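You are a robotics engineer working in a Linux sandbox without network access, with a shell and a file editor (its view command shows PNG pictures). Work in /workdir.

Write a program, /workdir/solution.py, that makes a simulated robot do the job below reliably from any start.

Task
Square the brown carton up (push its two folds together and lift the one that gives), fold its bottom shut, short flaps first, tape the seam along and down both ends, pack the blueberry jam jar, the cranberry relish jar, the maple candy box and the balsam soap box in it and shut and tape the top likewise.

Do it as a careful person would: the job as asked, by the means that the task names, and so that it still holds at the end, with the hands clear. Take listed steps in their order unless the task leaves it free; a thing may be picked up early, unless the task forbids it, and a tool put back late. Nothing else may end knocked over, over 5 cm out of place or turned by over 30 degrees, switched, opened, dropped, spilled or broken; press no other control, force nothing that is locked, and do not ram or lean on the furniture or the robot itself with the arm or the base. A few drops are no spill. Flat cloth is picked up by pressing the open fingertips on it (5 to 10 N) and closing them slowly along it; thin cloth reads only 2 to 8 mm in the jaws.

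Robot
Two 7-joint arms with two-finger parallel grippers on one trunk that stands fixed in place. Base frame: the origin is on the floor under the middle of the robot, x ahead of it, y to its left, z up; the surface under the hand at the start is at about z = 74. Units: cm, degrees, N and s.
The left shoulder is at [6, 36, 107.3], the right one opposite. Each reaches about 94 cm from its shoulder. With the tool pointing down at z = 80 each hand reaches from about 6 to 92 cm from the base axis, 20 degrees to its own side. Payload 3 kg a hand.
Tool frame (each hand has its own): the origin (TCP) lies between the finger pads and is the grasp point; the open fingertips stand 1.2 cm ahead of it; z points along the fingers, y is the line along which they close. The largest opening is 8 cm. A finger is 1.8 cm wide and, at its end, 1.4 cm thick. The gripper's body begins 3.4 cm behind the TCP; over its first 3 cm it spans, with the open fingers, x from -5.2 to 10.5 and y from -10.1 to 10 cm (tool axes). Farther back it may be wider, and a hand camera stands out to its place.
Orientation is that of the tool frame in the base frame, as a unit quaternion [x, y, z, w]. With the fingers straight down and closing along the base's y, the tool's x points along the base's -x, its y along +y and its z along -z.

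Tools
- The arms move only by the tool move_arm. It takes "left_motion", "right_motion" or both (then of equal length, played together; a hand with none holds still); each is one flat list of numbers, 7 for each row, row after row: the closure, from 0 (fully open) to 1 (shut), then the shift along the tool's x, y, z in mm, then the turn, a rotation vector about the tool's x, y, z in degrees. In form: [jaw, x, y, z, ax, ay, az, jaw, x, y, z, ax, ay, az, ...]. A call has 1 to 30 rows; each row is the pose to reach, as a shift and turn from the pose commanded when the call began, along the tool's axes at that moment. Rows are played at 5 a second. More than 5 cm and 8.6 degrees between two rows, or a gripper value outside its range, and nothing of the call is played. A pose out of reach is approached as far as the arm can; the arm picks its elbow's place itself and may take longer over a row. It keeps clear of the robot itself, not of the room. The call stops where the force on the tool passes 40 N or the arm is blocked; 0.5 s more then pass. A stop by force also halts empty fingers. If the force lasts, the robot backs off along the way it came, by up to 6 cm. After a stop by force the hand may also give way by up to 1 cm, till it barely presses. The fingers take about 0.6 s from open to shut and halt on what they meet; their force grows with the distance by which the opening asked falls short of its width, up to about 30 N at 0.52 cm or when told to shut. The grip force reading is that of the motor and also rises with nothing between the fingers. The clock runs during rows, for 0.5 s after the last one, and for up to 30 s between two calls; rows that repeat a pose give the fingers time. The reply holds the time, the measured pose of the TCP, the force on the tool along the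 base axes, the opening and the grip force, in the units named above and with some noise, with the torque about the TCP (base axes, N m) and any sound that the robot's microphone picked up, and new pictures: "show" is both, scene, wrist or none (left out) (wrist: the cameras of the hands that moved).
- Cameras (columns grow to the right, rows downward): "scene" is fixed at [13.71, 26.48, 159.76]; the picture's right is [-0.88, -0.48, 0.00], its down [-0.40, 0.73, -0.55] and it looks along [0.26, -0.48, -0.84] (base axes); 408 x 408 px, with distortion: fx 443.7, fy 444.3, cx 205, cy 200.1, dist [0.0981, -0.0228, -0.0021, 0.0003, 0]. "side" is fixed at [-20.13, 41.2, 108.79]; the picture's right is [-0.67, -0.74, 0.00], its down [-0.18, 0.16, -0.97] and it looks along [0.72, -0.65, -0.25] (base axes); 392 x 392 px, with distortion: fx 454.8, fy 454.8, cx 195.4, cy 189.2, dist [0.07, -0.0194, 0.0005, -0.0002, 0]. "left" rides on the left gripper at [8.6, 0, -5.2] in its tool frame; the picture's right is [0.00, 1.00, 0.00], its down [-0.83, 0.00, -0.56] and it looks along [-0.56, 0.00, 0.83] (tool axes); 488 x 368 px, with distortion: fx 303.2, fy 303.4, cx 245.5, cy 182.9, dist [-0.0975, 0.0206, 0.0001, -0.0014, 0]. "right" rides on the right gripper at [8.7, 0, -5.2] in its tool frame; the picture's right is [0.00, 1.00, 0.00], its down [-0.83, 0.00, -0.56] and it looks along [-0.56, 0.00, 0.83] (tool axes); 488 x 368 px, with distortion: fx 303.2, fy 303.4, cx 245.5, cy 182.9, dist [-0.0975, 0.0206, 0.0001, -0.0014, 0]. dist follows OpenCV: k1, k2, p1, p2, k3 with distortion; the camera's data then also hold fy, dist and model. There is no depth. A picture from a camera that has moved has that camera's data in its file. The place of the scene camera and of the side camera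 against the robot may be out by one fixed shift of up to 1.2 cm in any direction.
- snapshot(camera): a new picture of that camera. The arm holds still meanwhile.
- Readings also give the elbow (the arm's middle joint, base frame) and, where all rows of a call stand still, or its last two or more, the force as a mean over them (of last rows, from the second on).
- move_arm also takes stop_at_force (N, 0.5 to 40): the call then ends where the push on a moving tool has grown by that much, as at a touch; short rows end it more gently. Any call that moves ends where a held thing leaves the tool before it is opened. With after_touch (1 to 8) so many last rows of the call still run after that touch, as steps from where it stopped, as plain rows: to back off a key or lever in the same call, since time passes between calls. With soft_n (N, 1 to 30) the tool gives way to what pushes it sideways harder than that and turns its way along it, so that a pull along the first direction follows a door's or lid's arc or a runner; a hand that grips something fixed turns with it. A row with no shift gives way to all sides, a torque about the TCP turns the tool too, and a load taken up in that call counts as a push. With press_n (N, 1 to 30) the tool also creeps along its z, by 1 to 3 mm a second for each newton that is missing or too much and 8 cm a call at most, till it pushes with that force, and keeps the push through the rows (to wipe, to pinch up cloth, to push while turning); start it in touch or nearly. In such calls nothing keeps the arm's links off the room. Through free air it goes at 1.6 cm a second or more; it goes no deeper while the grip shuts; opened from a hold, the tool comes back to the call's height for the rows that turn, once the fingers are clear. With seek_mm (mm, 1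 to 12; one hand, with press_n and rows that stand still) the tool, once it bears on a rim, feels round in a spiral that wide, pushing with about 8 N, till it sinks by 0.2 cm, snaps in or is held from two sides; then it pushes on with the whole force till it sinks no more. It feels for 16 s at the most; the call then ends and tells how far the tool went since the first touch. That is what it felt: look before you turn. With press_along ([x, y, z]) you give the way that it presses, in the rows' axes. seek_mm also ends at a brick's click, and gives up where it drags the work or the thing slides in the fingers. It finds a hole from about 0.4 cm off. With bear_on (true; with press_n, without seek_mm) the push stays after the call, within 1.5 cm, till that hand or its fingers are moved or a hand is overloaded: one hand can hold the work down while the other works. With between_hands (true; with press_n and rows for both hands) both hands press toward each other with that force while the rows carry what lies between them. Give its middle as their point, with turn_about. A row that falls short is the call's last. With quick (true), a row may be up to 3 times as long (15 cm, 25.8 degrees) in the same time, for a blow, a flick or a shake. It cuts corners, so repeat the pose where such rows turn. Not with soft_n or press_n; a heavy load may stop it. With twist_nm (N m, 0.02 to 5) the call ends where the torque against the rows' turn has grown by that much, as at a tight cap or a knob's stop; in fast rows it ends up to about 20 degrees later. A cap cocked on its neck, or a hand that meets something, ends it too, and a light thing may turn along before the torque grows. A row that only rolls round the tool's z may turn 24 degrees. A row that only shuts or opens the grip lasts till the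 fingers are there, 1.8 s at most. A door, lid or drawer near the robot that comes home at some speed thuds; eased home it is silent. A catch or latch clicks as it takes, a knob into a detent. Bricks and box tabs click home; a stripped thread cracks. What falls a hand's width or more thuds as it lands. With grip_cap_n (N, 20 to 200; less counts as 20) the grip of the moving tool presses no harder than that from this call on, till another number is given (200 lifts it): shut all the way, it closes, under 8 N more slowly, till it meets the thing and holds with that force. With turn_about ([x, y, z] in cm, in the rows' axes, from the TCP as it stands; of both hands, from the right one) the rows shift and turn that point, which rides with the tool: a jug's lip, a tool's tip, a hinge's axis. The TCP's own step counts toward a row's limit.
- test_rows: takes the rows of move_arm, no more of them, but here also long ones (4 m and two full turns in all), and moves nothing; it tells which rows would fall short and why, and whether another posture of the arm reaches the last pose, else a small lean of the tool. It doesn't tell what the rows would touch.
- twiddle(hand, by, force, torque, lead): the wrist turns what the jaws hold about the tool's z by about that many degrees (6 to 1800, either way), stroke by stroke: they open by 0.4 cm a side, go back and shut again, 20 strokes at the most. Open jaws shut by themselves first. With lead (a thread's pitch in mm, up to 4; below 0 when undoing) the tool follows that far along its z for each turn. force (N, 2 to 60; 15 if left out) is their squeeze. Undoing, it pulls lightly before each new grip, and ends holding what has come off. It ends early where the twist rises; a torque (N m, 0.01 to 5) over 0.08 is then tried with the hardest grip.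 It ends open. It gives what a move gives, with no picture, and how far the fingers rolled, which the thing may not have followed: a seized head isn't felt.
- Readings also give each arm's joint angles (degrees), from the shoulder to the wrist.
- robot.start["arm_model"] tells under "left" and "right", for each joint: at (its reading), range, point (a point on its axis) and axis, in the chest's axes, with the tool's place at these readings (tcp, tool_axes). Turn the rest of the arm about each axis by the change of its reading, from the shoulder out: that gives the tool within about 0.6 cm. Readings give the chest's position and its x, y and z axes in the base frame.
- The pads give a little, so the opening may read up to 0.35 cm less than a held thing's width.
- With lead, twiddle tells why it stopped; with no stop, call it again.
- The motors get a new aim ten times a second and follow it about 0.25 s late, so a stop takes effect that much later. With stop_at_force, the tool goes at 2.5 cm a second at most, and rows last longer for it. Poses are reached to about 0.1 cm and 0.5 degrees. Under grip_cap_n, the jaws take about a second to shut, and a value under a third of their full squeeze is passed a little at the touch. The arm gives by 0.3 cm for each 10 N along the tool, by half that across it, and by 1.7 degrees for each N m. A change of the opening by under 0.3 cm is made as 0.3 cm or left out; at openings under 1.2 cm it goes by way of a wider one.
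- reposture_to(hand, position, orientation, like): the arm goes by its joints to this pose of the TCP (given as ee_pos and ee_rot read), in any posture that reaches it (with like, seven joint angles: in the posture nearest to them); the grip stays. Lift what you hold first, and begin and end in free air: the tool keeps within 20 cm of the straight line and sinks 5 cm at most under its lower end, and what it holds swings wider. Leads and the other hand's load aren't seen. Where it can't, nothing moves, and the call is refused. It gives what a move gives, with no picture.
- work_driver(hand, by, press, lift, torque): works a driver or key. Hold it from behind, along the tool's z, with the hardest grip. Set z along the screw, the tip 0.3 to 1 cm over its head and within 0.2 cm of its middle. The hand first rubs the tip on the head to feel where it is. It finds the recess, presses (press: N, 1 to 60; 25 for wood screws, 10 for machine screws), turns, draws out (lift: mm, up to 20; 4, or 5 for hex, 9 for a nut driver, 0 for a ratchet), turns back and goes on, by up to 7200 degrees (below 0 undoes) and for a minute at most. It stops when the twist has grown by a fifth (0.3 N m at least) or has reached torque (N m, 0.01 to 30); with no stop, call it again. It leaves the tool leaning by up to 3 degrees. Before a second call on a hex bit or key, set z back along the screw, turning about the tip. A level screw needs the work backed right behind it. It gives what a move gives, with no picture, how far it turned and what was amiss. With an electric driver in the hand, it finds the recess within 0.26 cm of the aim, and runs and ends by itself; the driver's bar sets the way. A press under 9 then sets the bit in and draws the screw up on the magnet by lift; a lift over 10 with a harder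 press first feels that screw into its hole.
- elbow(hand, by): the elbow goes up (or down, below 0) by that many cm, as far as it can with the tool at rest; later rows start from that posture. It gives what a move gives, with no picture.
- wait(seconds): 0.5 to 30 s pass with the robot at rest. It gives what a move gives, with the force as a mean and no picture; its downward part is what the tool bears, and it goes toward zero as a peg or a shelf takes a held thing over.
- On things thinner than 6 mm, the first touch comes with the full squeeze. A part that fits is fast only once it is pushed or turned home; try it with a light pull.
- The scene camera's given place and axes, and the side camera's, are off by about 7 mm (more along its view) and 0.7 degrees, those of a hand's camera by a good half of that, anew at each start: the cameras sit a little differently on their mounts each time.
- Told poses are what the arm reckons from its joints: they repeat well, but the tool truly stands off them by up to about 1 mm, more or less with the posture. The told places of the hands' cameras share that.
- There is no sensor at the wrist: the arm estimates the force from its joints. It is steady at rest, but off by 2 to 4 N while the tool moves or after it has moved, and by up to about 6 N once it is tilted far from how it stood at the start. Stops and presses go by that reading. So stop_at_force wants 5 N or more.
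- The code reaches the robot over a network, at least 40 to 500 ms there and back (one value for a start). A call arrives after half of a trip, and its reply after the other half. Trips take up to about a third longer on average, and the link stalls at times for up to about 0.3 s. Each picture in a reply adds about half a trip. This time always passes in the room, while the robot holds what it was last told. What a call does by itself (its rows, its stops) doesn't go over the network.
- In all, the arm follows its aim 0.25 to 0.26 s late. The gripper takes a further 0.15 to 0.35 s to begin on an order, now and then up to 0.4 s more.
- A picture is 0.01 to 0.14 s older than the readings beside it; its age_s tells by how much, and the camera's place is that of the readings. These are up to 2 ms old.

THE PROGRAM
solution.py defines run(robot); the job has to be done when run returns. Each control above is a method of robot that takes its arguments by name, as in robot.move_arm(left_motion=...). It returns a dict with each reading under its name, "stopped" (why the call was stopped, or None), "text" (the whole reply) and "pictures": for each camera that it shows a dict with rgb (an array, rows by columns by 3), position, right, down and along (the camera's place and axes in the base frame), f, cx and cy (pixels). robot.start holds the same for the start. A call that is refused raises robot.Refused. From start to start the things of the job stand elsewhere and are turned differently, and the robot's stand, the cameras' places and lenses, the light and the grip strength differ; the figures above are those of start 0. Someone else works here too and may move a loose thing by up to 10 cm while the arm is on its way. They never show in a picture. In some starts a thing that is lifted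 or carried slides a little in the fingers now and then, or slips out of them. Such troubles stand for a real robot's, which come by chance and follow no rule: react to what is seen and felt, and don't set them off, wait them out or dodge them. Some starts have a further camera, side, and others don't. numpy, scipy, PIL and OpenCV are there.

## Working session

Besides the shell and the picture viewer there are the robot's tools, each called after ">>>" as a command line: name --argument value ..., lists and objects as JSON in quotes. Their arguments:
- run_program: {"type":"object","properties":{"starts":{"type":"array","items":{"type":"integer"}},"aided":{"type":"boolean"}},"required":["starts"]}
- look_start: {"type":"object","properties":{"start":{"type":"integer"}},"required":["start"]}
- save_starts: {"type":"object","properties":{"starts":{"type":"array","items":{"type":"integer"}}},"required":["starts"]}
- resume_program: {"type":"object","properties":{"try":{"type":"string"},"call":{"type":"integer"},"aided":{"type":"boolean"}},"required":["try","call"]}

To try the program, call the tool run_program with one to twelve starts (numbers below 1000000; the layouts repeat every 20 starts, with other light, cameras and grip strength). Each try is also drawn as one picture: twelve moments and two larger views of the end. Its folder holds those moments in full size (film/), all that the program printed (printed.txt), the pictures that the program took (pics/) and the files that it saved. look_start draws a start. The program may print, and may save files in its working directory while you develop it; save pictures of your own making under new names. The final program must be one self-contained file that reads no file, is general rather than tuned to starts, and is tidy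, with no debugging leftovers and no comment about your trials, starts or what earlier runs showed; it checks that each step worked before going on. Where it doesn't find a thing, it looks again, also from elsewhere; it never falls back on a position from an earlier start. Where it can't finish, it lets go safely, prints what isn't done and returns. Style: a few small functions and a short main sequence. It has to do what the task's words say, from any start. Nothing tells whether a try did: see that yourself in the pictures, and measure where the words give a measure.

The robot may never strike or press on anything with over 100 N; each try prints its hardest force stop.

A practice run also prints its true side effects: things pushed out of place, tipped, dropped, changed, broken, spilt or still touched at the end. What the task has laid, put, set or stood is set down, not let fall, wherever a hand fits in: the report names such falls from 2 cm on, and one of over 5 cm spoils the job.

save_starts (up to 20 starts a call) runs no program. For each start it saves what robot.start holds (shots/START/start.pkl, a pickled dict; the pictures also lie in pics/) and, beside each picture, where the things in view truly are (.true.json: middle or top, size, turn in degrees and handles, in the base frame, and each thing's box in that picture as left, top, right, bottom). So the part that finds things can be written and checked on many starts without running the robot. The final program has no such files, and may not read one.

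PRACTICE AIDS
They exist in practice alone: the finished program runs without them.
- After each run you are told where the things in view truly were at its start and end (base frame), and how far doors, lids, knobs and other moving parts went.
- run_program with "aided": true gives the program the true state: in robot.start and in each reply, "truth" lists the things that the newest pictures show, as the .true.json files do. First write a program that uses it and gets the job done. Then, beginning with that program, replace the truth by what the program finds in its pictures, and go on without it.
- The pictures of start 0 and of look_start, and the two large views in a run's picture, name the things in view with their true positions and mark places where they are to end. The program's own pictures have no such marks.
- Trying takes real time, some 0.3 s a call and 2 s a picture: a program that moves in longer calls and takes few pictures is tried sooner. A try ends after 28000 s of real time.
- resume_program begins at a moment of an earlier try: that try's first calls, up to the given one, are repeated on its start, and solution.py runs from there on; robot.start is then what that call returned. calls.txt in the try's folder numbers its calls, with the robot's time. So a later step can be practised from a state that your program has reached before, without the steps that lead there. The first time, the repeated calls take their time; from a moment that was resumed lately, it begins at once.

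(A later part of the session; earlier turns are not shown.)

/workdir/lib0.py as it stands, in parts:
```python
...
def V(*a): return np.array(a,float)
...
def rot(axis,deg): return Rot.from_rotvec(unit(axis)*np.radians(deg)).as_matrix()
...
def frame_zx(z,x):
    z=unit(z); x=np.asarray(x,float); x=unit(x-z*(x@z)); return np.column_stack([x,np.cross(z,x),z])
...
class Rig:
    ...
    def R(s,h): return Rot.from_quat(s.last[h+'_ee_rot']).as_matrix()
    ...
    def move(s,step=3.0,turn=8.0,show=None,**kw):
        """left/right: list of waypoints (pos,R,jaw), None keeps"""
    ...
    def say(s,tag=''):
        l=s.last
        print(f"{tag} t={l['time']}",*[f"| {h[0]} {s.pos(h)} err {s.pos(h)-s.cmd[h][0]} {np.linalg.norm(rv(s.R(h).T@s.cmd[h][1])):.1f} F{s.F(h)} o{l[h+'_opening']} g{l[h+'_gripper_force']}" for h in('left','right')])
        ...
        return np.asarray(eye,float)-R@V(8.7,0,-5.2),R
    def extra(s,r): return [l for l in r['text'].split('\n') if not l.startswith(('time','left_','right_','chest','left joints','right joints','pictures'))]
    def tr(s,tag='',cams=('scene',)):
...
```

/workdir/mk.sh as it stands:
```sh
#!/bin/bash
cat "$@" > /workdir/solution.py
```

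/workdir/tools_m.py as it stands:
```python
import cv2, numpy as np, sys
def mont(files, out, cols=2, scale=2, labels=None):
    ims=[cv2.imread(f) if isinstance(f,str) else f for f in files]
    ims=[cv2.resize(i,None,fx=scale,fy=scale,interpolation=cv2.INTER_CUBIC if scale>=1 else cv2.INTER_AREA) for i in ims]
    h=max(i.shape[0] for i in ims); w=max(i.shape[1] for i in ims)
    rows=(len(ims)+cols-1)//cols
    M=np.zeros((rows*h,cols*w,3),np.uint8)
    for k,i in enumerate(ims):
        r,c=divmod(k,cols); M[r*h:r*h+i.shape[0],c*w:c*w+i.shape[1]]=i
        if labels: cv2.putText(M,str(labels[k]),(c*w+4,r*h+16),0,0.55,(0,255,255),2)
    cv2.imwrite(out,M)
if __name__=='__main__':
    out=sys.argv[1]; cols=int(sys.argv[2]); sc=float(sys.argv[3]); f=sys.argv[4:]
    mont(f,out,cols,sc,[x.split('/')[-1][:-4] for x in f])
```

```bash
cd /workdir; head -14 runs/004_start14/printed.txt | cut -c1-220; ls runs/004_start14/pics/*side.png | wc -l; python3 tools_m.py tmp/a.png 3 1.5 $(ls runs/004_start14/pics/*side.png | sed -n '3p;8p;9p')  $(ls runs/004_start14/pics/*scene.png | sed -n '2p') $(ls runs/004_start14/pics/*left.png | sed -n '2p') $(ls runs/004_start14/pics/*right.png | sed -n '2p')
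```

```text
 t=3.7 | l [48.48 -4.71 88.01] err [-0.02  0.02  0.01] 0.2 F[-1.9 -0.5  0.3] o6.71 g0.2 | r [ 45.59 -45.44  87.98] err [-0.06 -0.01 -0.02] 0.2 F[-0.3 -1.3 -2.9] o6.8 g0.1
 t=5.9 | l [48.52 -4.71 75.33] err [ 0.02  0.02 -0.02] 0.2 F[-0.8 -0.7  0.7] o6.71 g0.0 | r [ 45.64 -45.44  75.35] err [-0.01 -0.01  0.  ] 0.1 F[-0.4 -1.9 -1.2] o6.8 g0.1
 bato=0 bawa=178 frbo=0 lebo=0 leto=0 lewa=2 ribo=-0 rito=-0 riwa=2 ([47.6, -17.6, 74.2], -94.0, 0) ([42.7, -17.3, 81.8], -94.0)
0.6 t=8.4 | l [48.49 -5.15 75.34] err [ 0.02 -0.02 -0.01] 0.2 F[-1.3 -1.8  1.2] o6.71 g0.0 | r [ 45.62 -45.07  75.38] err [-0.06 -0.04  0.03] 0.2 F[-0.2 -2.4 -1.9] o6.8 g0.1
0.3 t=10.0 | l [48.47 -5.43 75.34] err [ 0.02 -0.   -0.01] 0.2 F[-0.2 -1.7  1. ] o6.71 g0.0 | r [ 45.69 -44.73  75.36] err [-0.01  0.    0.01] 0.2 F[-1.3 -1.4 -0.9] o6.8 g0.1
0.0 t=11.5 | l [48.48 -5.71 75.36] err [0.05 0.02 0.01] 0.2 F[-0.3 -1.   0.2] o6.71 g0.1 | r [ 45.66 -44.44  75.35] err [-0.06 -0.01  0.  ] 0.2 F[-1.4 -2.3 -1.3] o6.8 g0.1
-0.2 t=12.9 | l [48.47 -5.74 75.35] err [0.05 0.19 0.  ] 0.3 F[-0.9  3.1  0.9] o6.71 g0.4 | r [ 45.67 -44.4   75.36] err [-0.07 -0.17  0.01] 0.3 F[ 0.  -7.2 -1.6] o6.8 g0.1
 bato=0 bawa=178 frbo=0 lebo=0 leto=0 lewa=2 ribo=-0 rito=-0 riwa=2 ([47.6, -17.6, 74.2], -94.0, 0) ([42.7, -17.2, 81.8], -94.0)
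5 t=15.4 | l [48.48 -5.72 75.34] err [ 0.06  0.21 -0.01] 0.3 F[-0.9  3.9  1.3] o6.71 g0.2 | r [ 45.65 -44.35  76.63] err [-0.09 -0.17 -0.03] 0.3 F[ 0.5 -7.2 -1.4] o6.82 g0.2
5 bato=0 bawa=178 frbo=0 lebo=0 leto=0 lewa=2 ribo=-0 rito=-0 riwa=2 ([47.6, -17.6, 74.5], -94.0, 2) ([42.7, -17.0, 82.2], -94.0)
10 t=17.6 | l [48.5  -5.68 75.34] err [ 0.08  0.25 -0.01] 0.3 F[-0.8  4.6  1.4] o6.71 g0.6 | r [ 45.71 -44.22  77.97] err [-0.04 -0.21  0.02] 0.3 F[-1.  -9.9 -0.6] o6.82 g0.3
10 bawa=178 frbo=0 frto=0 lebo=0 leto=0 lewa=2 ribo=-0 rito=-0 riwa=2 ([47.6, -17.5, 74.9], -94.0, 4) ([42.7, -16.7, 82.6], -94.0)
15 t=19.8 | l [48.5  -5.62 75.33] err [ 0.08  0.31 -0.02] 0.3 F[-1.2  6.5  2.1] o6.71 g0.6 | r [ 45.67 -44.04  79.23] err [-0.1  -0.31 -0.  ] 0.4 F[  0.2 -10.7  -1.3] o6.82 g0.4
15 bawa=178 frbo=0 frto=0 lebo=0 leto=0 lewa=2 ribo=-0 rito=-0 riwa=2 ([47.6, -17.4, 75.3], -94.0, 6) ([42.7, -16.3, 82.9], -94.0)
12
```

View /workdir/tmp/a.png

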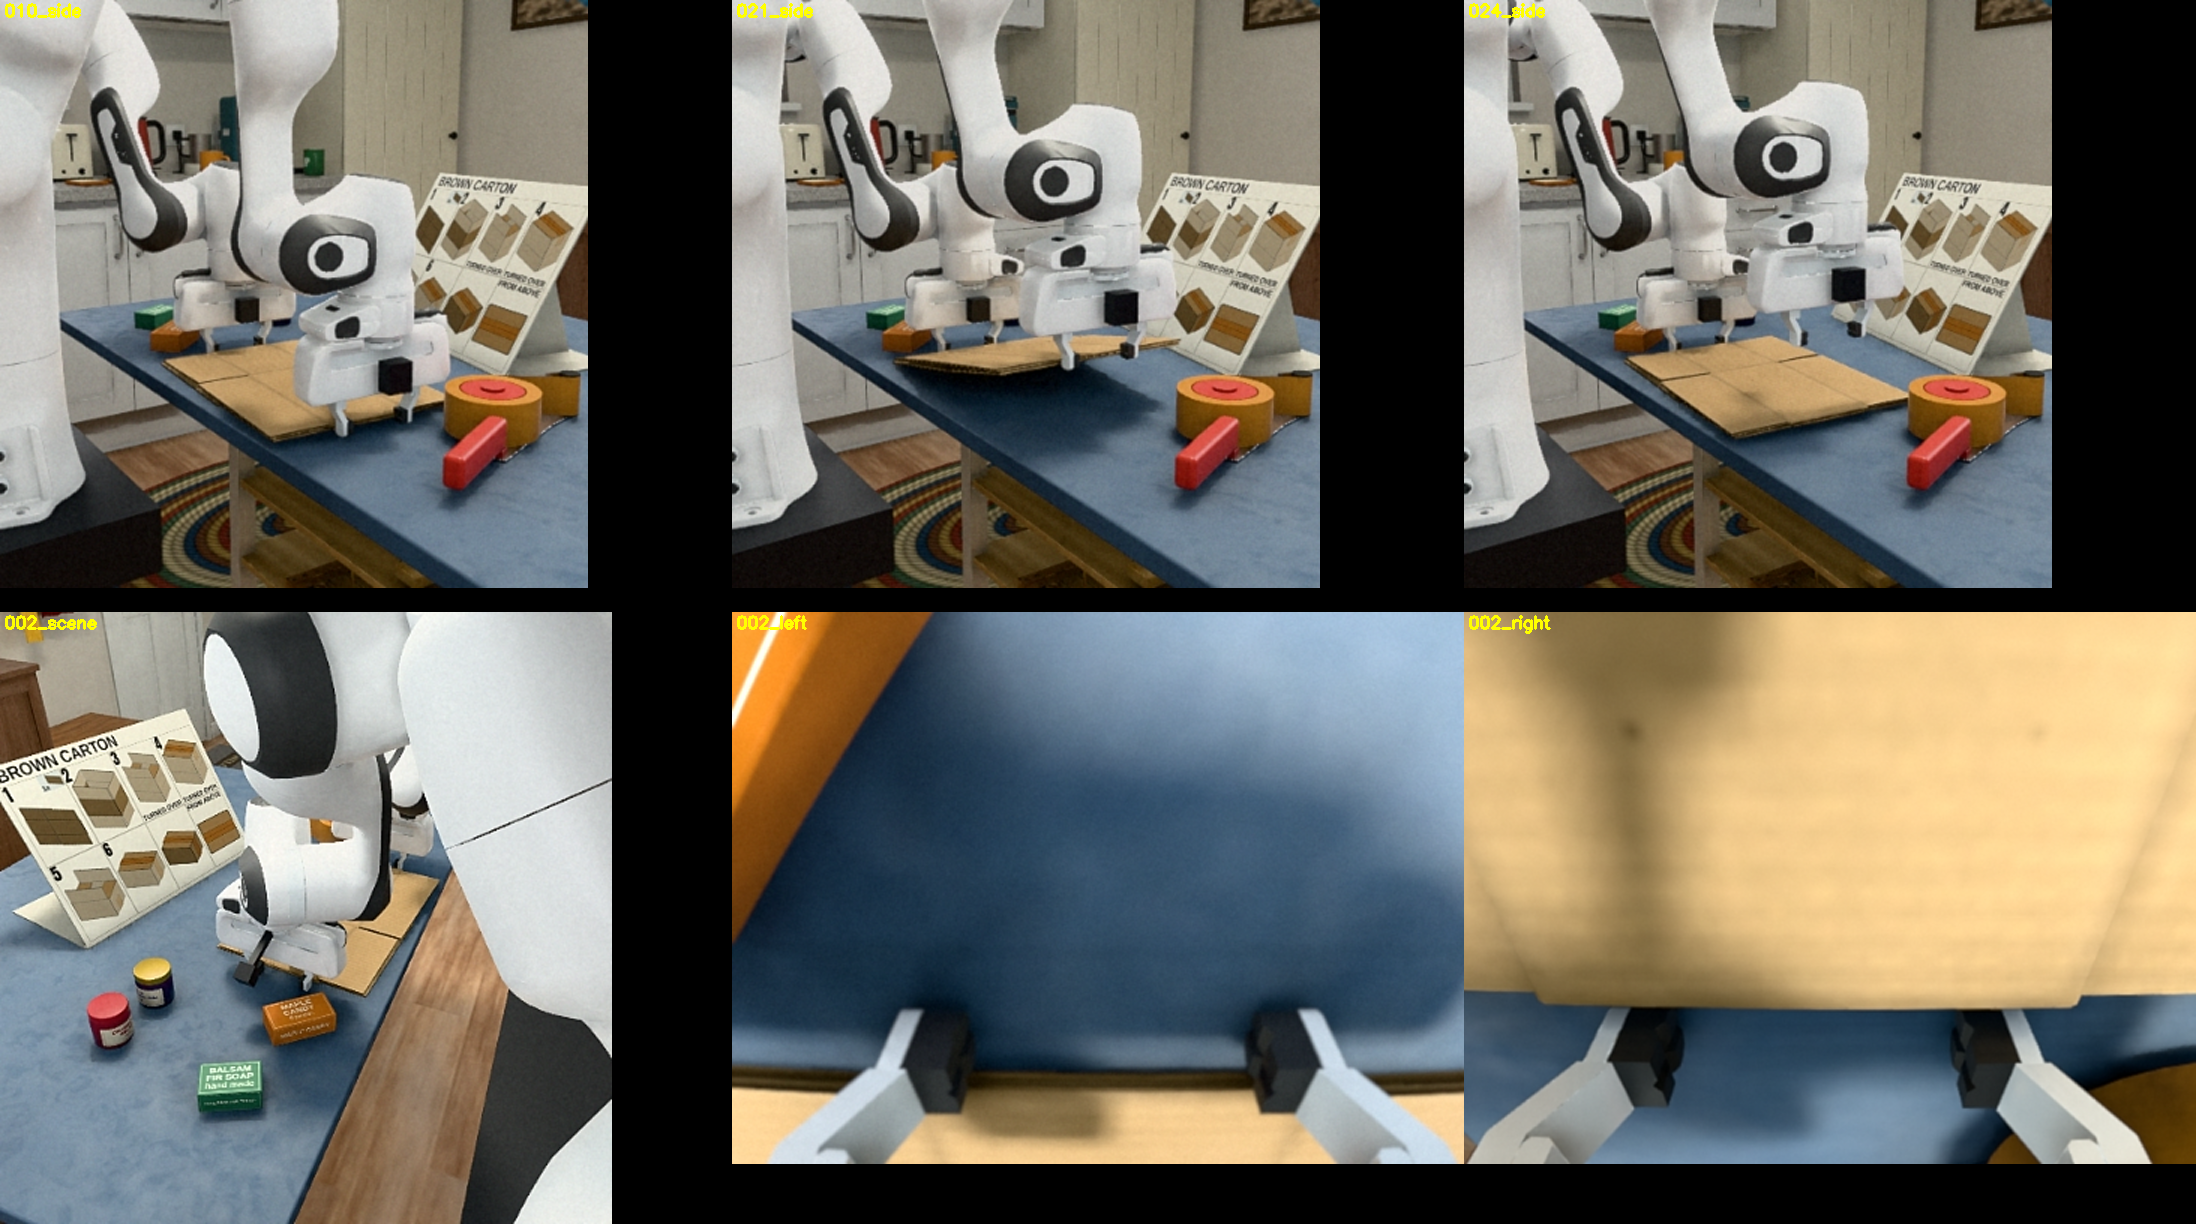

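```bash
cd /workdir; sed -i "s/'left joints','right joints','pictures'/'left joints','right joints','pictures','stops so far','stopped in'/" lib0.py; cat > e2.py <<'E'
def run(robot):
    g=Rig(robot); t=g.truth['brown carton']; a=np.radians(t['yaw']); u=V(np.cos(a),np.sin(a),0); tt=np.cross(Z,u); C=V(*t['centre'][:2],74)
    RL=frame_zx(-Z,-u); RR=frame_zx(-Z,-u)
    h=1.2+0.1
    pl=C-u*(11+0.9); pr=C+u*(26+0.9)
    g.move(left=[(pl-u+Z*14,RL,0.15)],right=[(pr+u+Z*14,RR,0.15)],step=4.5)
    g.move(left=[(pl-u+Z*h,)],right=[(pr+u+Z*h,)],step=2); g.say()
    for d in(0.3,0.6,0.8,1.0,1.15):
        r=g.move(left=[(pl+u*d+Z*h,)]*3,right=[(pr-u*d+Z*h,)]*3,step=0.2); g.say(d); g.tr(cams=('side',))
        if r['stopped']: break
    for dz in(0.5,1,2):
        r=g.move(right=[(pr-u*d+Z*(h+dz),)]*3,step=0.2); g.say(dz); g.tr(cams=('side',))
E
./mk.sh lib0.py e2.py
```

```text
(no output)
```

>>> run_program --starts '[14]' --aided true

```text
start 14: the program ran to its end; ended at 23 s after 18 calls; force stops 0; side effects: gift carton is still touched; gift carton right is still touched; gift carton left is still touched; picture: runs/005_start14/film.png
truly, at the start (base frame, cm): brown carton middle [47.6, -17.6, 74.2], turned -94.0 degrees; blueberry jam jar middle [63.4, 6.1, 76.8], turned 159.0 degrees; brown carton inside top [42.7, -17.3, 81.8], turned -94.0 degrees; cranberry relish jar middle [64.2, 14.7, 76.8], turned -90.0 degrees; maple candy box middle [42.0, 3.3, 75.5], turned -137.0 degrees; balsam soap box middle [44.9, 17.2, 75.5], turned -153.0 degrees; brown carton back wall middle [46.5, -32.6, 75.1], turned to 178.0 degrees (shut 90.0, open 0.0); brown carton back bottom flap middle [37.1, -31.9, 75.1], turned to 0.0 degrees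 (shut 90.0, open 0.0); brown carton right wall middle [46.2, -36.1, 74.4], turned to 2.0 degrees (shut 90.0, open 0.0); brown carton back top flap middle [55.8, -33.3, 75.1], turned to 0.0 degrees (shut 90.0, open 0.0); brown carton right bottom flap middle [37.2, -35.4, 74.4], turned to -0.0 degrees (shut 90.0, open 0.0); brown carton left wall middle [47.9, -14.1, 74.8], turned to 2.0 degrees (shut 90.0, open 0.0); brown carton front bottom flap middle [38.3, -16.9, 74.2], turned to 0.0 degrees (shut 90.0, open 0.0); brown carton left bottom flap middle [38.9, -13.4, 74.8], turned to 0.0 degrees (shut 90.0, open 0.0); brown carton right top flap middle [55.2, -36.8, 74.4], turned to -0.0 degrees (shut 90.0, open 0.0); brown carton front top flap middle [57.0, -18.3, 74.2], turned to 0.0 degrees (shut 90.0, open 0.0)
truly, at the end (base frame, cm): brown carton middle [47.7, -17.6, 74.2], turned -94.0 degrees; blueberry jam jar middle [63.4, 6.1, 76.8], turned 159.0 degrees; brown carton inside top [42.7, -17.3, 81.8], turned -94.0 degrees; cranberry relish jar middle [64.2, 14.7, 76.8], turned -90.0 degrees; maple candy box middle [42.0, 3.3, 75.5], turned -137.0 degrees; balsam soap box middle [44.9, 17.2, 75.5], turned -153.0 degrees; brown carton left wall middle [47.9, -14.0, 75.9], turned to 10.4 degrees (shut 90.0, open 0.0); brown carton right wall middle [46.3, -36.0, 75.5], turned to 10.4 degrees (shut 90.0, open 0.0); brown carton back wall middle [46.6, -32.3, 77.3], turned to 169.6 degrees (shut 90.0, open 0.0); brown carton left top flap middle [56.9, -14.6, 75.9], turned to 0.0 degrees (shut 90.0, open 0.0); brown carton left bottom flap middle [39.0, -13.3, 75.9], turned to 0.0 degrees (shut 90.0, open 0.0); brown carton right bottom flap middle [37.4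, -35.3, 75.5], turned to -0.0 degrees (shut 90.0, open 0.0); brown carton right top flap middle [55.3, -36.6, 75.5], turned to -0.0 degrees (shut 90.0, open 0.0); red tape gun middle [53.2, -55.4, 76.9], turned 24.0 degrees; brown carton front top flap middle [57.0, -18.3, 74.2], turned to 0.0 degrees (shut 90.0, open 0.0); brown carton back bottom flap middle [37.2, -31.6, 77.3], turned to 0.0 degrees (shut 90.0, open 0.0)
truly, parts that move: brown carton back wall turns from 90 (shut) to 0 (open) degrees: 178 at the start, 169.6 to 178 on the way, 169.6 at the end; brown carton back bottom flap turns from 90 (shut) to 0 (open) degrees: 0 at the start, 0 to 0 on the way, 0 at the end; brown carton right wall turns from 90 (shut) to 0 (open) degrees: 2 at the start, 2 to 10.4 on the way, 10.4 at the end; brown carton back top flap turns from 90 (shut) to 0 (open) degrees: 0 at the start, 0 to 0 on the way, 0 at the end; brown carton right bottom flap turns from 90 (shut) to 0 (open) degrees: -0 at the start, -0 to -0 on the way, -0 at the end; brown carton left wall turns from 90 (shut) to 0 (open) degrees: 2 at the start, 2 to 10.4 on the way, 10.4 at the end; brown carton front bottom flap turns from 90 (shut) to 0 (open) degrees: 0 at the start, 0 to 0 on the way, 0 at the end; brown carton left bottom flap turns from 90 (shut) to 0 (open) degrees: 0 at the start, 0 to 0 on the way, 0 at the end
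  0.   -0.05] 0.2 F[-0.1 -0.6 -1. ] o6.91 g0.1
0.3 t=8.3 | l [48.48 -5.71 75.33] err [0.07 0.32 0.03] 0.6 F[0.4 6.9 1.2] o6.91 g0.7 | r [ 45.68 -44.38  75.28] err [-0.06 -0.24 -0.02] 0.3 F[-0.6 -9.2 -0.9] o6.91 g0.1
 babo=0 bato=0 bawa=178 lebo=0 leto=0 lewa=2 ribo=-0 rito=-0 riwa=2 ([47.6, -17.6, 74.2], -94.0, 0) ([42.7, -17.2, 81.8], -94.0)
0.6 t=10.3 | l [48.57 -5.75 75.29] err [ 0.18  0.58 -0.01] 0.8 F[ 0.6 13.8  2.9] o6.89 g0.0 | r [ 45.72 -44.39  75.33] err [-0.05 -0.55  0.03] 0.3 F[ -2.2 -17.3  -1.2] o6.91 g0.1
 babo=0 bawa=178 frto=0 lebo=0 leto=0 lewa=2 ribo=-0 rito=-0 riwa=2 ([47.7, -17.6, 74.2], -94.0, 0) ([42.7, -17.2, 81.9], -94.0)
0.8 t=12.1 | l [48.57 -5.72 75.24] err [ 0.2   0.81 -0.06] 0.9 F[ 2.  17.9  2.9] o6.91 g0.0 | r [ 45.67 -44.34  75.36] err [-0.11 -0.7   0.06] 0.4 F[ -2.5 -21.8  -1.1] o6.91 g0.1
 babo=0 bawa=178 frto=0 lebo=0 leto=0 lewa=2 ribo=-0 rito=-0 riwa=2 ([47.7, -17.5, 74.2], -94.0, 0) ([42.7, -17.2, 81.9], -94.0)
1.0 t=13.9 | l [48.64 -5.71 75.24] err [ 0.28  1.02 -0.06] 0.7 F[ 1.3 24.5  4.6] o6.91 g0.0 | r [ 45.67 -44.31  75.34] err [-0.12 -0.87  0.04] 0.5 F[ -3.4 -26.8  -1.2] o6.91 g0.1
 babo=0 bawa=178 frto=0 lebo=0 leto=0 lewa=2 ribo=-0 rito=-0 riwa=2 ([47.7, -17.5, 74.2], -94.0, 0) ([42.7, -17.2, 81.9], -94.0)
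1.15 t=15.8 | l [48.71 -5.7  75.26] err [ 0.36  1.18 -0.04] 0.9 F[ 1.1 29.3  6.6] o6.91 g0.1 | r [ 45.7  -44.29  75.31] err [-0.1  -1.    0.01] 0.5 F[ -3.8 -30.6  -0.6] o6.91 g0.1
 babo=0 bawa=178 frto=0 lebo=0 leto=0 lewa=2 ribo=-0 rito=-0 riwa=2 ([47.7, -17.5, 74.2], -94.0, 0) ([42.7, -17.1, 81.8], -94.0)
0.5 t=17.9 | l [48.71 -5.71 75.26] err [ 0.36  1.17 -0.04] 0.9 F[ 1.2 28.8  6.7] o6.91 g0.1 | r [ 45.67 -44.25  75.9 ] err [-0.13 -0.96  0.1 ] 0.6 F[ -2.7 -30.4  -1.3] o6.91 g0.1
 babo=0 bawa=176 frto=0 lebo=0 leto=0 lewa=4 ribo=-0 rito=-0 riwa=4 ([47.7, -17.5, 74.2], -94.0, 0) ([42.7, -17.1, 81.8], -94.0)
1 t=20.1 | l [48.71 -5.73 75.26] err [ 0.36  1.15 -0.04] 0.8 F[ 1.3 27.8  6. ] o6.91 g0.1 | r [ 45.7  -44.26  76.38] err [-0.1  -0.97  0.08] 0.6 F[ -2.6 -28.1  -1.3] o6.91 g0.0
 babo=0 bawa=174 frto=0 lebo=0 leto=0 lewa=6 ribo=-0 rito=-0 riwa=6 ([47.7, -17.5, 74.2], -94.0, 0) ([42.7, -17.2, 81.8], -94.0)
2 t=22.7 | l [48.7  -5.79 75.26] err [ 0.35  1.09 -0.04] 0.7 F[ 1.  26.1  6.1] o6.91 g0.2 | r [ 45.7  -44.18  77.44] err [-0.1  -0.89  0.14] 0.6 F[ -1.3 -27.5   0.2] o6.91 g0.0
 babo=0 bawa=170 frto=0 lebo=0 leto=0 lewa=10 ribo=-0 rito=-0 riwa=10 ([47.7, -17.6, 74.2], -94.0, 0) ([42.7, -17.3, 81.8], -94.0)
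```

```bash
cd /workdir
cat > e2.py <<'E'
def run(robot):
    g=Rig(robot); t=g.truth['brown carton']; a=np.radians(t['yaw']); u=V(np.cos(a),np.sin(a),0); tt=np.cross(Z,u); C=V(*t['centre'][:2],74)
    RL=frame_zx(-Z,-u); RR=frame_zx(-Z,-u)
    h=1.2+0.1
    pl=C-u*(11+0.9); pr=C+u*(26+0.9)
    g.move(left=[(pl-u+Z*14,RL,0.15)],right=[(pr+u+Z*14,RR,0.15)],step=4.5)
    g.move(left=[(pl-u+Z*h,)],right=[(pr+u+Z*h,)],step=2); g.say()
    def at(th,d,sh=0):
        b=np.radians(th)
        return (pl+u*(d+sh)+Z*h,),(C+u*(11+15*np.cos(b)+0.9-d+sh)+Z*(h+15*np.sin(b)-0.5),)
    def arc(L):
        P=[at(*x) for x in L]; g.move(left=[p[0] for p in P]+[P[-1][0]]*2,right=[p[1] for p in P]+[P[-1][1]]*2,step=0.5); g.say(L[-1]); g.tr(cams=('side',))
    arc([(2,1.1)])
    arc([(10,1.0),(15,0.7),(20,0.5)])
    arc([(25,0.4),(30,0.3)])
    arc([(35,0.3),(40,0.3),(45,0.3),(50,0.3)])
    for th in (45,40,35,30,25,20): arc([(th,-0.1)])
    robot.wait(seconds=20); g.tr(cams=('scene','side'))
E
./mk.sh lib0.py e2.py
```

```text
(no output)
```

>>> run_program --starts '[14]' --aided true

```text
start 14: the program ran to its end; ended at 54 s after 25 calls; force stops 0; side effects: gift carton right is still touched; gift carton left is still touched; picture: runs/006_start14/film.png
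truly, at the start (base frame, cm): brown carton middle [47.6, -17.6, 74.2], turned -94.0 degrees; blueberry jam jar middle [63.4, 6.1, 76.8], turned 159.0 degrees; brown carton inside top [42.7, -17.3, 81.8], turned -94.0 degrees; cranberry relish jar middle [64.2, 14.7, 76.8], turned -90.0 degrees; maple candy box middle [42.0, 3.3, 75.5], turned -137.0 degrees; balsam soap box middle [44.9, 17.2, 75.5], turned -153.0 degrees; brown carton back wall middle [46.5, -32.6, 75.1], turned to 178.0 degrees (shut 90.0, open 0.0); brown carton back bottom flap middle [37.1, -31.9, 75.1], turned to 0.0 degrees (shut 90.0, open 0.0); brown carton right wall middle [46.2, -36.1, 74.4], turned to 2.0 degrees (shut 90.0, open 0.0); brown carton back top flap middle [55.8, -33.3, 75.1], turned to 0.0 degrees (shut 90.0, open 0.0); brown carton right bottom flap middle [37.2, -35.4, 74.4], turned to -0.0 degrees (shut 90.0, open 0.0); brown carton left wall middle [47.9, -14.1, 74.8], turned to 2.0 degrees (shut 90.0, open 0.0); brown carton front bottom flap middle [38.3, -16.9, 74.2], turned to 0.0 degrees (shut 90.0, open 0.0); brown carton left bottom flap middle [38.9, -13.4, 74.8], turned to 0.0 degrees (shut 90.0, open 0.0); brown carton right top flap middle [55.2, -36.8, 74.4], turned to -0.0 degrees (shut 90.0, open 0.0); brown carton front top flap middle [57.0, -18.3, 74.2], turned to 0.0 degrees (shut 90.0, open 0.0)
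truly, at the end (base frame, cm): brown carton middle [47.6, -17.5, 74.2], turned -94.0 degrees; blueberry jam jar middle [63.4, 6.1, 76.8], turned 159.0 degrees; brown carton inside top [42.6, -17.2, 81.8], turned -94.0 degrees; cranberry relish jar middle [64.2, 14.7, 76.8], turned -90.0 degrees; maple candy box middle [42.0, 3.3, 75.5], turned -137.0 degrees; balsam soap box middle [44.9, 17.2, 75.5], turned -153.0 degrees; brown carton left wall middle [47.8, -13.6, 77.1], turned to 19.6 degrees (shut 90.0, open 0.0); brown carton right wall middle [46.3, -35.6, 76.7], turned to 19.6 degrees (shut 90.0, open 0.0); brown carton back wall middle [46.6, -31.6, 79.6], turned to 160.4 degrees (shut 90.0, open 0.0); brown carton left top flap middle [56.8, -14.2, 77.1], turned to 0.0 degrees (shut 90.0, open 0.0); brown carton left bottom flap middle [38.9, -12.9, 77.1], turned to 0.0 degrees (shut 90.0, open 0.0); brown carton right bottom flap middle [37.3, -35.0, 76.7], turned to -0.0 degrees (shut 90.0, open 0.0); brown carton right top flap middle [55.3, -36.2, 76.7], turned to -0.0 degrees (shut 90.0, open 0.0); red tape gun middle [53.2, -55.4, 76.9], turned 24.0 degrees; brown carton front top flap middle [56.9, -18.2, 74.2], turned to 0.0 degrees (shut 90.0, open 0.0); brown carton back bottom flap middle [37.2, -31.0, 79.6], turned to 0.0 degrees (shut 90.0, open 0.0)
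truly, parts that move: brown carton back wall turns from 90 (shut) to 0 (open) degrees: 178 at the start, 128 to 178 on the way, 160.4 at the end; brown carton back bottom flap turns from 90 (shut) to 0 (open) degrees: 0 at the start, 0 to 0 on the way, 0 at the end; brown carton right wall turns from 90 (shut) to 0 (open) degrees: 2 at the start, 2 to 52 on the way, 19.6 at the end; brown carton back top flap turns from 90 (shut) to 0 (open) degrees: 0 at the start, 0 to 0 on the way, 0 at the end; brown carton right bottom flap turns from 90 (shut) to 0 (open) degrees: -0 at the start, -0 to -0 on the way, -0 at the end; brown carton left wall turns from 90 (shut) to 0 (open) degrees: 2 at the start, 2 to 52 on the way, 19.6 at the end; brown carton front bottom flap turns from 90 (shut) to 0 (open) degrees: 0 at the start, 0 to 0 on the way, 0 at the end; brown carton left bottom flap turns from 90 (shut) to 0 (open) degrees: 0 at the start, 0 to 0 on the way, 0 at the end
8.9  1.3] o6.8 g0.1
 babo=0 bato=0 bawa=148 frto=0 lebo=0 leto=0 lewa=32 ribo=-0 rito=-0 riwa=32 ([47.6, -17.6, 74.2], -94.0, 0) ([42.6, -17.3, 81.9], -94.0)
(50, 0.3) t=18.8 | l [48.53 -5.65 75.34] err [0.12 0.38 0.04] 0.8 F[-1.1  9.2  1.7] o6.71 g0.1 | r [ 45.99 -39.07  86.31] err [-0.13 -0.28  0.02] 0.2 F[-1.5 -9.8  0.2] o6.8 g0.1
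 babo=0 bato=0 bawa=128 frto=0 lebo=0 leto=0 lewa=52 ribo=-0 rito=-0 riwa=52 ([47.5, -17.8, 74.2], -94.0, 0) ([42.6, -17.4, 81.8], -94.0)
(45, -0.1) t=21.2 | l [48.48 -5.6  75.29] err [ 0.04  0.03 -0.01] 0.2 F[-2.5  1.2 -0.4] o6.71 g0.1 | r [ 46.   -40.15  85.41] err [-0.02  0.    0.  ] 0.1 F[-2.2 -2.3 -2. ] o6.82 g0.8
 babo=0 bato=0 bawa=134 frto=0 lebo=0 leto=0 lewa=46 ribo=-0 rito=-0 riwa=46 ([47.5, -17.6, 74.3], -94.0, 0) ([42.6, -17.2, 81.9], -94.0)
(40, -0.1) t=23.3 | l [48.48 -5.62 75.31] err [0.04 0.01 0.01] 0.2 F[-2.4  0.8 -0.1] o6.71 g0.1 | r [ 45.92 -41.04  84.43] err [-0.04 -0.01 -0.01] 0.2 F[-0.1 -2.6 -1.9] o6.8 g0.1
 babo=0 bato=0 bawa=140 frto=0 lebo=0 leto=0 lewa=40 ribo=-0 rito=-0 riwa=40 ([47.5, -17.6, 74.3], -94.0, 1) ([42.6, -17.2, 82.0], -94.0)
(35, -0.1) t=25.5 | l [48.48 -5.63 75.3 ] err [ 0.04 -0.    0.  ] 0.2 F[-2.4  0.2 -0.2] o6.71 g0.1 | r [ 45.87 -41.82  83.37] err [-0.04  0.01 -0.03] 0.2 F[-0.4 -3.1 -1.8] o6.8 g0.0
 babo=0 bato=0 bawa=145 frto=0 lebo=0 leto=0 lewa=35 ribo=-0 rito=-0 riwa=35 ([47.6, -17.6, 74.3], -94.0, 0) ([42.6, -17.2, 81.9], -94.0)
(30, -0.1) t=27.7 | l [48.49 -5.6  75.29] err [ 0.05  0.03 -0.01] 0.2 F[-2.4  0.7 -1.2] o6.71 g0.2 | r [ 45.79 -42.49  82.27] err [-0.07  0.04 -0.03] 0.2 F[-0.3 -1.9 -0.9] o6.8 g0.2
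 babo=0 bato=0 bawa=150 frto=0 lebo=0 leto=0 lewa=30 ribo=-0 rito=-0 riwa=30 ([47.5, -17.6, 74.2], -94.0, 0) ([42.6, -17.2, 81.9], -94.0)
(25, -0.1) t=29.9 | l [48.5 -5.6 75.3] err [0.06 0.03 0.  ] 0.2 F[-2.3  0.2 -0.6] o6.71 g0.0 | r [ 45.75 -43.11  81.15] err [-0.06  0.02  0.01] 0.2 F[ 1.  -3.6 -0.6] o6.8 g0.0
 babo=0 bawa=155 frto=0 lebo=0 leto=0 lewa=25 ribo=-0 rito=-0 riwa=25 ([47.6, -17.6, 74.2], -94.0, 0) ([42.6, -17.2, 81.8], -94.0)
(20, -0.1) t=32.1 | l [48.49 -5.61 75.3 ] err [0.05 0.02 0.  ] 0.2 F[-2.3 -0.2 -0.6] o6.71 g0.0 | r [ 45.72 -43.6   79.97] err [-0.06  0.03  0.04] 0.2 F[-0.5 -2.1 -2.4] o6.8 g0.0
 babo=0 bawa=160 frto=0 lebo=0 leto=0 lewa=20 ribo=-0 rito=-0 riwa=20 ([47.6, -17.5, 74.2], -94.0, 0) ([42.6, -17.2, 81.8], -94.0)
 babo=0 bawa=160 frto=0 lebo=0 leto=0 lewa=20 ribo=-0 rito=-0 riwa=20 ([47.6, -17.5, 74.2], -94.0, 0) ([42.6, -17.2, 81.8], -94.0)
```

```bash
cd /workdir; cat runs/006*/printed.txt | cut -c1-200 | head -12
```

```text
 t=5.9 | l [48.5  -4.73 75.36] err [0.   0.   0.06] 0.1 F[-1.  -0.2  0.2] o6.71 g0.0 | r [ 45.61 -45.44  75.28] err [-0.04 -0.01 -0.02] 0.1 F[-0.2 -2.1 -1. ] o6.8 g0.1
(2, 1.1) t=8.2 | l [48.69 -5.71 75.27] err [ 0.34  1.12 -0.03] 0.9 F[ 1.  25.2  6.4] o6.71 g0.0 | r [ 45.71 -44.31  75.36] err [-0.09 -0.98  0.04] 0.7 F[ -2.5 -29.1  -0.9] o6.8 g0.0
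 bato=0 bawa=178 frto=0 lebo=0 leto=0 lewa=2 ribo=-0 rito=-0 riwa=2 ([47.6, -17.5, 74.2], -94.0, 0) ([42.6, -17.1, 81.9], -94.0)
(20, 0.5) t=11.9 | l [48.63 -5.66 75.24] err [ 0.23  0.57 -0.06] 0.4 F[ 0.7 12.5  0.9] o6.71 g0.1 | r [ 45.72 -43.49  80.04] err [-0.1  -0.46  0.11] 0.3 F[ -2.1 -15.7   0.6] o6.8 g0.1
 babo=0 bawa=159 frto=0 lebo=0 leto=0 lewa=21 ribo=-0 rito=-0 riwa=21 ([47.6, -17.6, 74.2], -94.0, 0) ([42.6, -17.2, 81.8], -94.0)
(30, 0.3) t=14.8 | l [48.52 -5.67 75.25] err [ 0.11  0.36 -0.05] 0.2 F[-0.2  5.  -1.6] o6.71 g0.0 | r [ 45.84 -42.38  82.38] err [-0.04 -0.25  0.08] 0.2 F[-0.8 -8.9  1.3] o6.8 g0.1
 babo=0 bato=0 bawa=148 frto=0 lebo=0 leto=0 lewa=32 ribo=-0 rito=-0 riwa=32 ([47.6, -17.6, 74.2], -94.0, 0) ([42.6, -17.3, 81.9], -94.0)
(50, 0.3) t=18.8 | l [48.53 -5.65 75.34] err [0.12 0.38 0.04] 0.8 F[-1.1  9.2  1.7] o6.71 g0.1 | r [ 45.99 -39.07  86.31] err [-0.13 -0.28  0.02] 0.2 F[-1.5 -9.8  0.2] o6.8 g0.1
 babo=0 bato=0 bawa=128 frto=0 lebo=0 leto=0 lewa=52 ribo=-0 rito=-0 riwa=52 ([47.5, -17.8, 74.2], -94.0, 0) ([42.6, -17.4, 81.8], -94.0)
(45, -0.1) t=21.2 | l [48.48 -5.6  75.29] err [ 0.04  0.03 -0.01] 0.2 F[-2.5  1.2 -0.4] o6.71 g0.1 | r [ 46.   -40.15  85.41] err [-0.02  0.    0.  ] 0.1 F[-2.2 -2.3 -2. ] o6.82 g0.8
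 babo=0 bato=0 bawa=134 frto=0 lebo=0 leto=0 lewa=46 ribo=-0 rito=-0 riwa=46 ([47.5, -17.6, 74.3], -94.0, 0) ([42.6, -17.2, 81.9], -94.0)
(40, -0.1) t=23.3 | l [48.48 -5.62 75.31] err [0.04 0.01 0.01] 0.2 F[-2.4  0.8 -0.1] o6.71 g0.1 | r [ 45.92 -41.04  84.43] err [-0.04 -0.01 -0.01] 0.2 F[-0.1 -2.6 -1.9] o6.8 g0.1
```

```bash
cd /workdir; ls . runs; cat lib0.py | sed -n 15,75p
```

```text
.:
e1.py
e2.py
lib0.py
mk.sh
pics
runs
shots
solution.py
start0
tmp
tools_c.py
tools_m.py

runs:
002_start5
003_start18
004_start14
005_start14
006_start14
class Rig:
    def __init__(s,robot):
        s.r=robot; s.last=robot.start; s.cmd={}; s.jaw={}; s.truth={}
        for h in('left','right'):
            s.sync(h); s.jaw[h]=float(np.clip(1-s.last[h+'_opening']/8,0,1)) if s.last[h+'_gripper_force']<3 else 1.0
        s.note(robot.start)
    def note(s,r):
        s.last=r
        for t in r.get('truth') or []: s.truth[t['name']]=t
        return r
    def pos(s,h): return np.array(s.last[h+'_ee_pos'])
    def R(s,h): return Rot.from_quat(s.last[h+'_ee_rot']).as_matrix()
    def F(s,h): return np.array(s.last[h+'_contact_force'])
    def sync(s,h): s.cmd[h]=(s.pos(h),s.R(h))
    def move(s,step=3.0,turn=8.0,show=None,**kw):
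        """left/right: list of waypoints (pos,R,jaw), None keeps"""
        ways={h:kw.pop(h) for h in('left','right') if h in kw}
        n=max(len(w) for w in ways.values()); cur={h:(*s.cmd[h],s.jaw[h]) for h in ways}; rows={h:[] for h in ways}
        for i in range(n):
            nxt={}; k=1
            for h,w in ways.items():
                p=w[i] if i<len(w) else (None,None,None)
                p=tuple(p)+(None,)*(3-len(p))
                nxt[h]=tuple(c if q is None else q for c,q in zip(cur[h],p))
                k=max(k,np.linalg.norm(nxt[h][0]-cur[h][0])/step,np.linalg.norm(rv(cur[h][1].T@nxt[h][1]))/turn)
            k=int(np.ceil(k-1e-6))
            for h in ways:
                (p0,R0,j0),(p1,R1,j1)=cur[h],nxt[h]; w=Rot.from_matrix(R0.T@R1).as_rotvec()
                for t in np.arange(1,k+1)/k: rows[h].append((p0+(p1-p0)*t,R0@Rot.from_rotvec(w*t).as_matrix(),j0+(j1-j0)*t))
            cur=nxt
        N=len(next(iter(rows.values())))
        for a in range(0,N,30):
            args=dict(kw)
            if show and a+30>=N: args['show']=show
            for h in ways:
                p0,R0=s.cmd[h]
                args[h+'_motion']=[float(v) for p,R,j in rows[h][a:a+30] for v in(j,*(R0.T@(p-p0)*10),*rv(R0.T@R))]
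            r=s.note(s.r.move_arm(**args))
            for h in ways:
                p,R,j=rows[h][a:a+30][-1]; s.jaw[h]=j
                s.cmd[h]=(p,R)
                if r['stopped'] or 'press_n' in kw or 'soft_n' in kw: s.sync(h)
                elif s.extra(r): print('TEXT',s.extra(r)); s.sync(h) if (np.linalg.norm(s.pos(h)-p)>0.7 or np.linalg.norm(rv(s.R(h).T@R))>3) else None
            if r['stopped']:
                print('STOP',r['stopped'],s.extra(r)); break
        return r
    def go(s,h,p=None,R=None,j=None,**kw): return s.move(**{h:[(p,R,j)]},**kw)
    def grip(s,h,j,n=4,**kw): 
        s.jaw[h]=j
        return s.move(**{h:[(None,None,j)]*n},**kw)
    def snap(s,c): return s.note(s.r.snapshot(camera=c))['pictures'][c]
    def repose(s,h,p,R,like=None):
        kw={} if like is None else {'like':[float(v) for v in like]}
        r=s.note(s.r.reposture_to(hand=h,position=[float(v) for v in p],orientation=[float(v) for v in Rot.from_matrix(R).as_quat()],**kw)); s.sync(h); return r
    def say(s,tag=''):
        l=s.last
        print(f"{tag} t={l['time']}",*[f"| {h[0]} {s.pos(h)} err {s.pos(h)-s.cmd[h][0]} {np.linalg.norm(rv(s.R(h).T@s.cmd[h][1])):.1f} F{s.F(h)} o{l[h+'_opening']} g{l[h+'_gripper_force']}" for h in('left','right')])
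    def look_from(s,h,eye,target,up=None):
        """put the wrist camera at eye, looking at target; up = rough tool x"""
        a=unit(np.asarray(target,float)-eye); u=-X if up is None else np.asarray(up,float)
        u=unit(u-a*(u@a))
```

```bash
cd /workdir; cat > e2.py <<'E'
def run(robot):
    g=Rig(robot); t=g.truth['brown carton']; a=np.radians(t['yaw']); u=V(np.cos(a),np.sin(a),0); tt=np.cross(Z,u); C=V(*t['centre'][:2],74)
    R0=frame_zx(-Z,-u)
    h=1.2+0.1
    pl=C-u*(11+0.9); pr=C+u*(26+0.9)
    g.move(left=[(pl-u+Z*14,R0,0.15)],right=[(pr+u+Z*14,R0,0.15)],step=4.5)
    g.move(left=[(pl-u+Z*h,)],right=[(pr+u+Z*h,)],step=2)
    def at(th,d,sh=0,lean=0,low=0.5):
        b=np.radians(th); RL=rot(tt,-lean)@R0
        tip=C+u*(-11+d+sh)+Z*(0.1+1.8*np.sin(np.radians(lean)))
        return (tip-RL@V(-0.9,0,1.2),RL),(C+u*(11+15*np.cos(b)+0.9-d+sh)+Z*(h+15*np.sin(b)-low),)
    def arc(L,step=0.6):
        P=[at(*x) for x in L]; g.move(left=[p[0] for p in P]+[P[-1][0]],right=[p[1] for p in P]+[P[-1][1]],step=step); g.say(L[-1])
    arc([(2,1.1)],0.5)
    arc([(10,1.0),(15,0.7),(20,0.5),(30,0.3,1),(40,0.25,3),(50,0.2,6,5),(60,0.2,8,12),(70,0.2,10,20)],0.8); g.tr(cams=('side',)); print(g.R('left'))
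    arc([(80,0.1,10,22,1.5)]); g.tr(cams=('side',))
    p=g.cmd['right'][0]
    g.move(right=[(p+u*2,),(p+u*6-Z*1,),(p+u*10,),(p+u*12+Z*4,)],step=0.7); g.say(); g.tr(cams=('side',))
    robot.wait(seconds=10); g.tr(cams=('side',))
E
./mk.sh lib0.py e2.py
```

```text
(no output)
```

>>> run_program --starts '[14]' --aided true

```text
start 14: the program crashed; ended at 13 s after 5 calls; force stops 1, the hardest at 40 N; side effects: gift carton right is still touched; gift carton left is still touched; picture: runs/007_start14/film.png
truly, at the start (base frame, cm): brown carton middle [47.6, -17.6, 74.2], turned -94.0 degrees; blueberry jam jar middle [63.4, 6.1, 76.8], turned 159.0 degrees; brown carton inside top [42.7, -17.3, 81.8], turned -94.0 degrees; cranberry relish jar middle [64.2, 14.7, 76.8], turned -90.0 degrees; maple candy box middle [42.0, 3.3, 75.5], turned -137.0 degrees; balsam soap box middle [44.9, 17.2, 75.5], turned -153.0 degrees; brown carton back wall middle [46.5, -32.6, 75.1], turned to 178.0 degrees (shut 90.0, open 0.0); brown carton back bottom flap middle [37.1, -31.9, 75.1], turned to 0.0 degrees (shut 90.0, open 0.0); brown carton right wall middle [46.2, -36.1, 74.4], turned to 2.0 degrees (shut 90.0, open 0.0); brown carton back top flap middle [55.8, -33.3, 75.1], turned to 0.0 degrees (shut 90.0, open 0.0); brown carton right bottom flap middle [37.2, -35.4, 74.4], turned to -0.0 degrees (shut 90.0, open 0.0); brown carton left wall middle [47.9, -14.1, 74.8], turned to 2.0 degrees (shut 90.0, open 0.0); brown carton front bottom flap middle [38.3, -16.9, 74.2], turned to 0.0 degrees (shut 90.0, open 0.0); brown carton left bottom flap middle [38.9, -13.4, 74.8], turned to 0.0 degrees (shut 90.0, open 0.0); brown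 carton right top flap middle [55.2, -36.8, 74.4], turned to -0.0 degrees (shut 90.0, open 0.0); brown carton front top flap middle [57.0, -18.3, 74.2], turned to 0.0 degrees (shut 90.0, open 0.0)
truly, at the end (base frame, cm): brown carton middle [47.0, -26.1, 74.2], turned -94.0 degrees; blueberry jam jar middle [63.4, 6.1, 76.8], turned 159.0 degrees; brown carton inside top [42.1, -25.7, 81.9], turned -94.0 degrees; cranberry relish jar middle [64.2, 14.7, 76.8], turned -90.0 degrees; maple candy box middle [42.0, 3.3, 75.5], turned -137.0 degrees; balsam soap box middle [44.9, 17.2, 75.5], turned -153.0 degrees; brown carton left wall middle [47.5, -18.2, 81.2], turned to 63.7 degrees (shut 90.0, open 0.0); brown carton right wall middle [46.0, -40.5, 81.1], turned to 63.7 degrees (shut 90.0, open 0.0); brown carton left top flap middle [56.5, -18.8, 81.2], turned to 0.0 degrees (shut 90.0, open 0.0); brown carton left bottom flap middle [38.6, -17.6, 81.2], turned to 0.0 degrees (shut 90.0, open 0.0); brown carton right bottom flap middle [37.1, -39.9, 81.1], turned to -0.0 degrees (shut 90.0, open 0.0); brown carton back wall middle [46.6, -32.7, 88.0], turned to 116.3 degrees (shut 90.0, open 0.0); brown carton right top flap middle [55.0, -41.1, 81.1], turned to -0.0 degrees (shut 90.0, open 0.0); brown carton back bottom flap middle [37.2, -32.0, 88.0], turned to 0.0 degrees (shut 90.0, open 0.0); brown carton back top flap middle [55.9, -33.3, 88.0], turned to 0.0 degrees (shut 90.0, open 0.0); brown carton front top flap middle [56.4, -26.7, 74.2], turned to 0.1 degrees (shut 90.0, open 0.0)
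truly, parts that move: brown carton back wall turns from 90 (shut) to 0 (open) degrees: 178 at the start, 116.2 to 178 on the way, 116.3 at the end; brown carton back bottom flap turns from 90 (shut) to 0 (open) degrees: 0 at the start, 0 to 0 on the way, 0 at the end; brown carton right wall turns from 90 (shut) to 0 (open) degrees: 2 at the start, 2 to 63.8 on the way, 63.7 at the end; brown carton back top flap turns from 90 (shut) to 0 (open) degrees: 0 at the start, 0 to 0 on the way, 0 at the end; brown carton right bottom flap turns from 90 (shut) to 0 (open) degrees: -0 at the start, -0 to -0 on the way, -0 at the end; brown carton left wall turns from 90 (shut) to 0 (open) degrees: 2 at the start, 2 to 63.8 on the way, 63.7 at the end; brown carton front bottom flap turns from 90 (shut) to 0 (open) degrees: 0 at the start, 0 to 0 on the way, 0 at the end; brown carton left bottom flap turns from 90 (shut) to 0 (open) degrees: 0 at the start, 0 to 0 on the way, 0 at the end
(2, 1.1) t=7.7 | l [48.68 -5.7  75.26] err [ 0.33  1.13 -0.04] 1.1 F[ 1.5 28.1  6.7] o6.8 g0.0 | r [ 45.73 -44.32  75.35] err [-0.07 -0.99  0.03] 0.6 F[ -2.  -30.9  -1.5] o6.91 g0.1
STOP stopped in row 22 (left hand): the force on the tool passed its limit at 40 N (the readings are from after the stop); the commanded pose is now the measured one []
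(70, 0.2, 10, 20) t=12.8 | l [ 47.91 -13.73  75.4 ] err [0. 0. 0.] 0.0 F[-1.4  0.1 -0.7] o6.8 g0.1 | r [ 45.61 -44.8   87.99] err [0. 0. 0.] 0.0 F[-1.  -2.6  0. ] o6.91 g0.4
 babo=0 bato=0 bawa=116 frto=0 lebo=0 leto=0 lewa=64 ribo=-0 rito=-0 riwa=64 ([47.0, -26.1, 74.2], -94.0, 0) ([42.1, -25.7, 81.9], -94.0)
Traceback (most recent call last):
  File "solution.py", line 102, in run
    arc([(10,1.0),(15,0.7),(20,0.5),(30,0.3,1),(40,0.25,3),(50,0.2,6,5),(60,0.2,8,12),(70,0.2,10,20)],0.8); g.tr(cams=('side',)); print(g.R('left'))
                                                                                                                                        ~~~^^^^^^^^
  File "solution.py", line 26, in R
    def R(s,h): return Rot.from_quat(s.last[h+'_ee_rot']).as_matrix()
                                     ~~~~~~^^^^^^^^^^^^^
KeyError: 'left_ee_rot'
```

```bash
cd /workdir; d=$(ls -d runs/* | tail -1); python3 tools_m.py tmp/a.png 3 1.3 $(ls $d/pics/*side.png | sed -n '2,4p')
```

```text
(no output)
```

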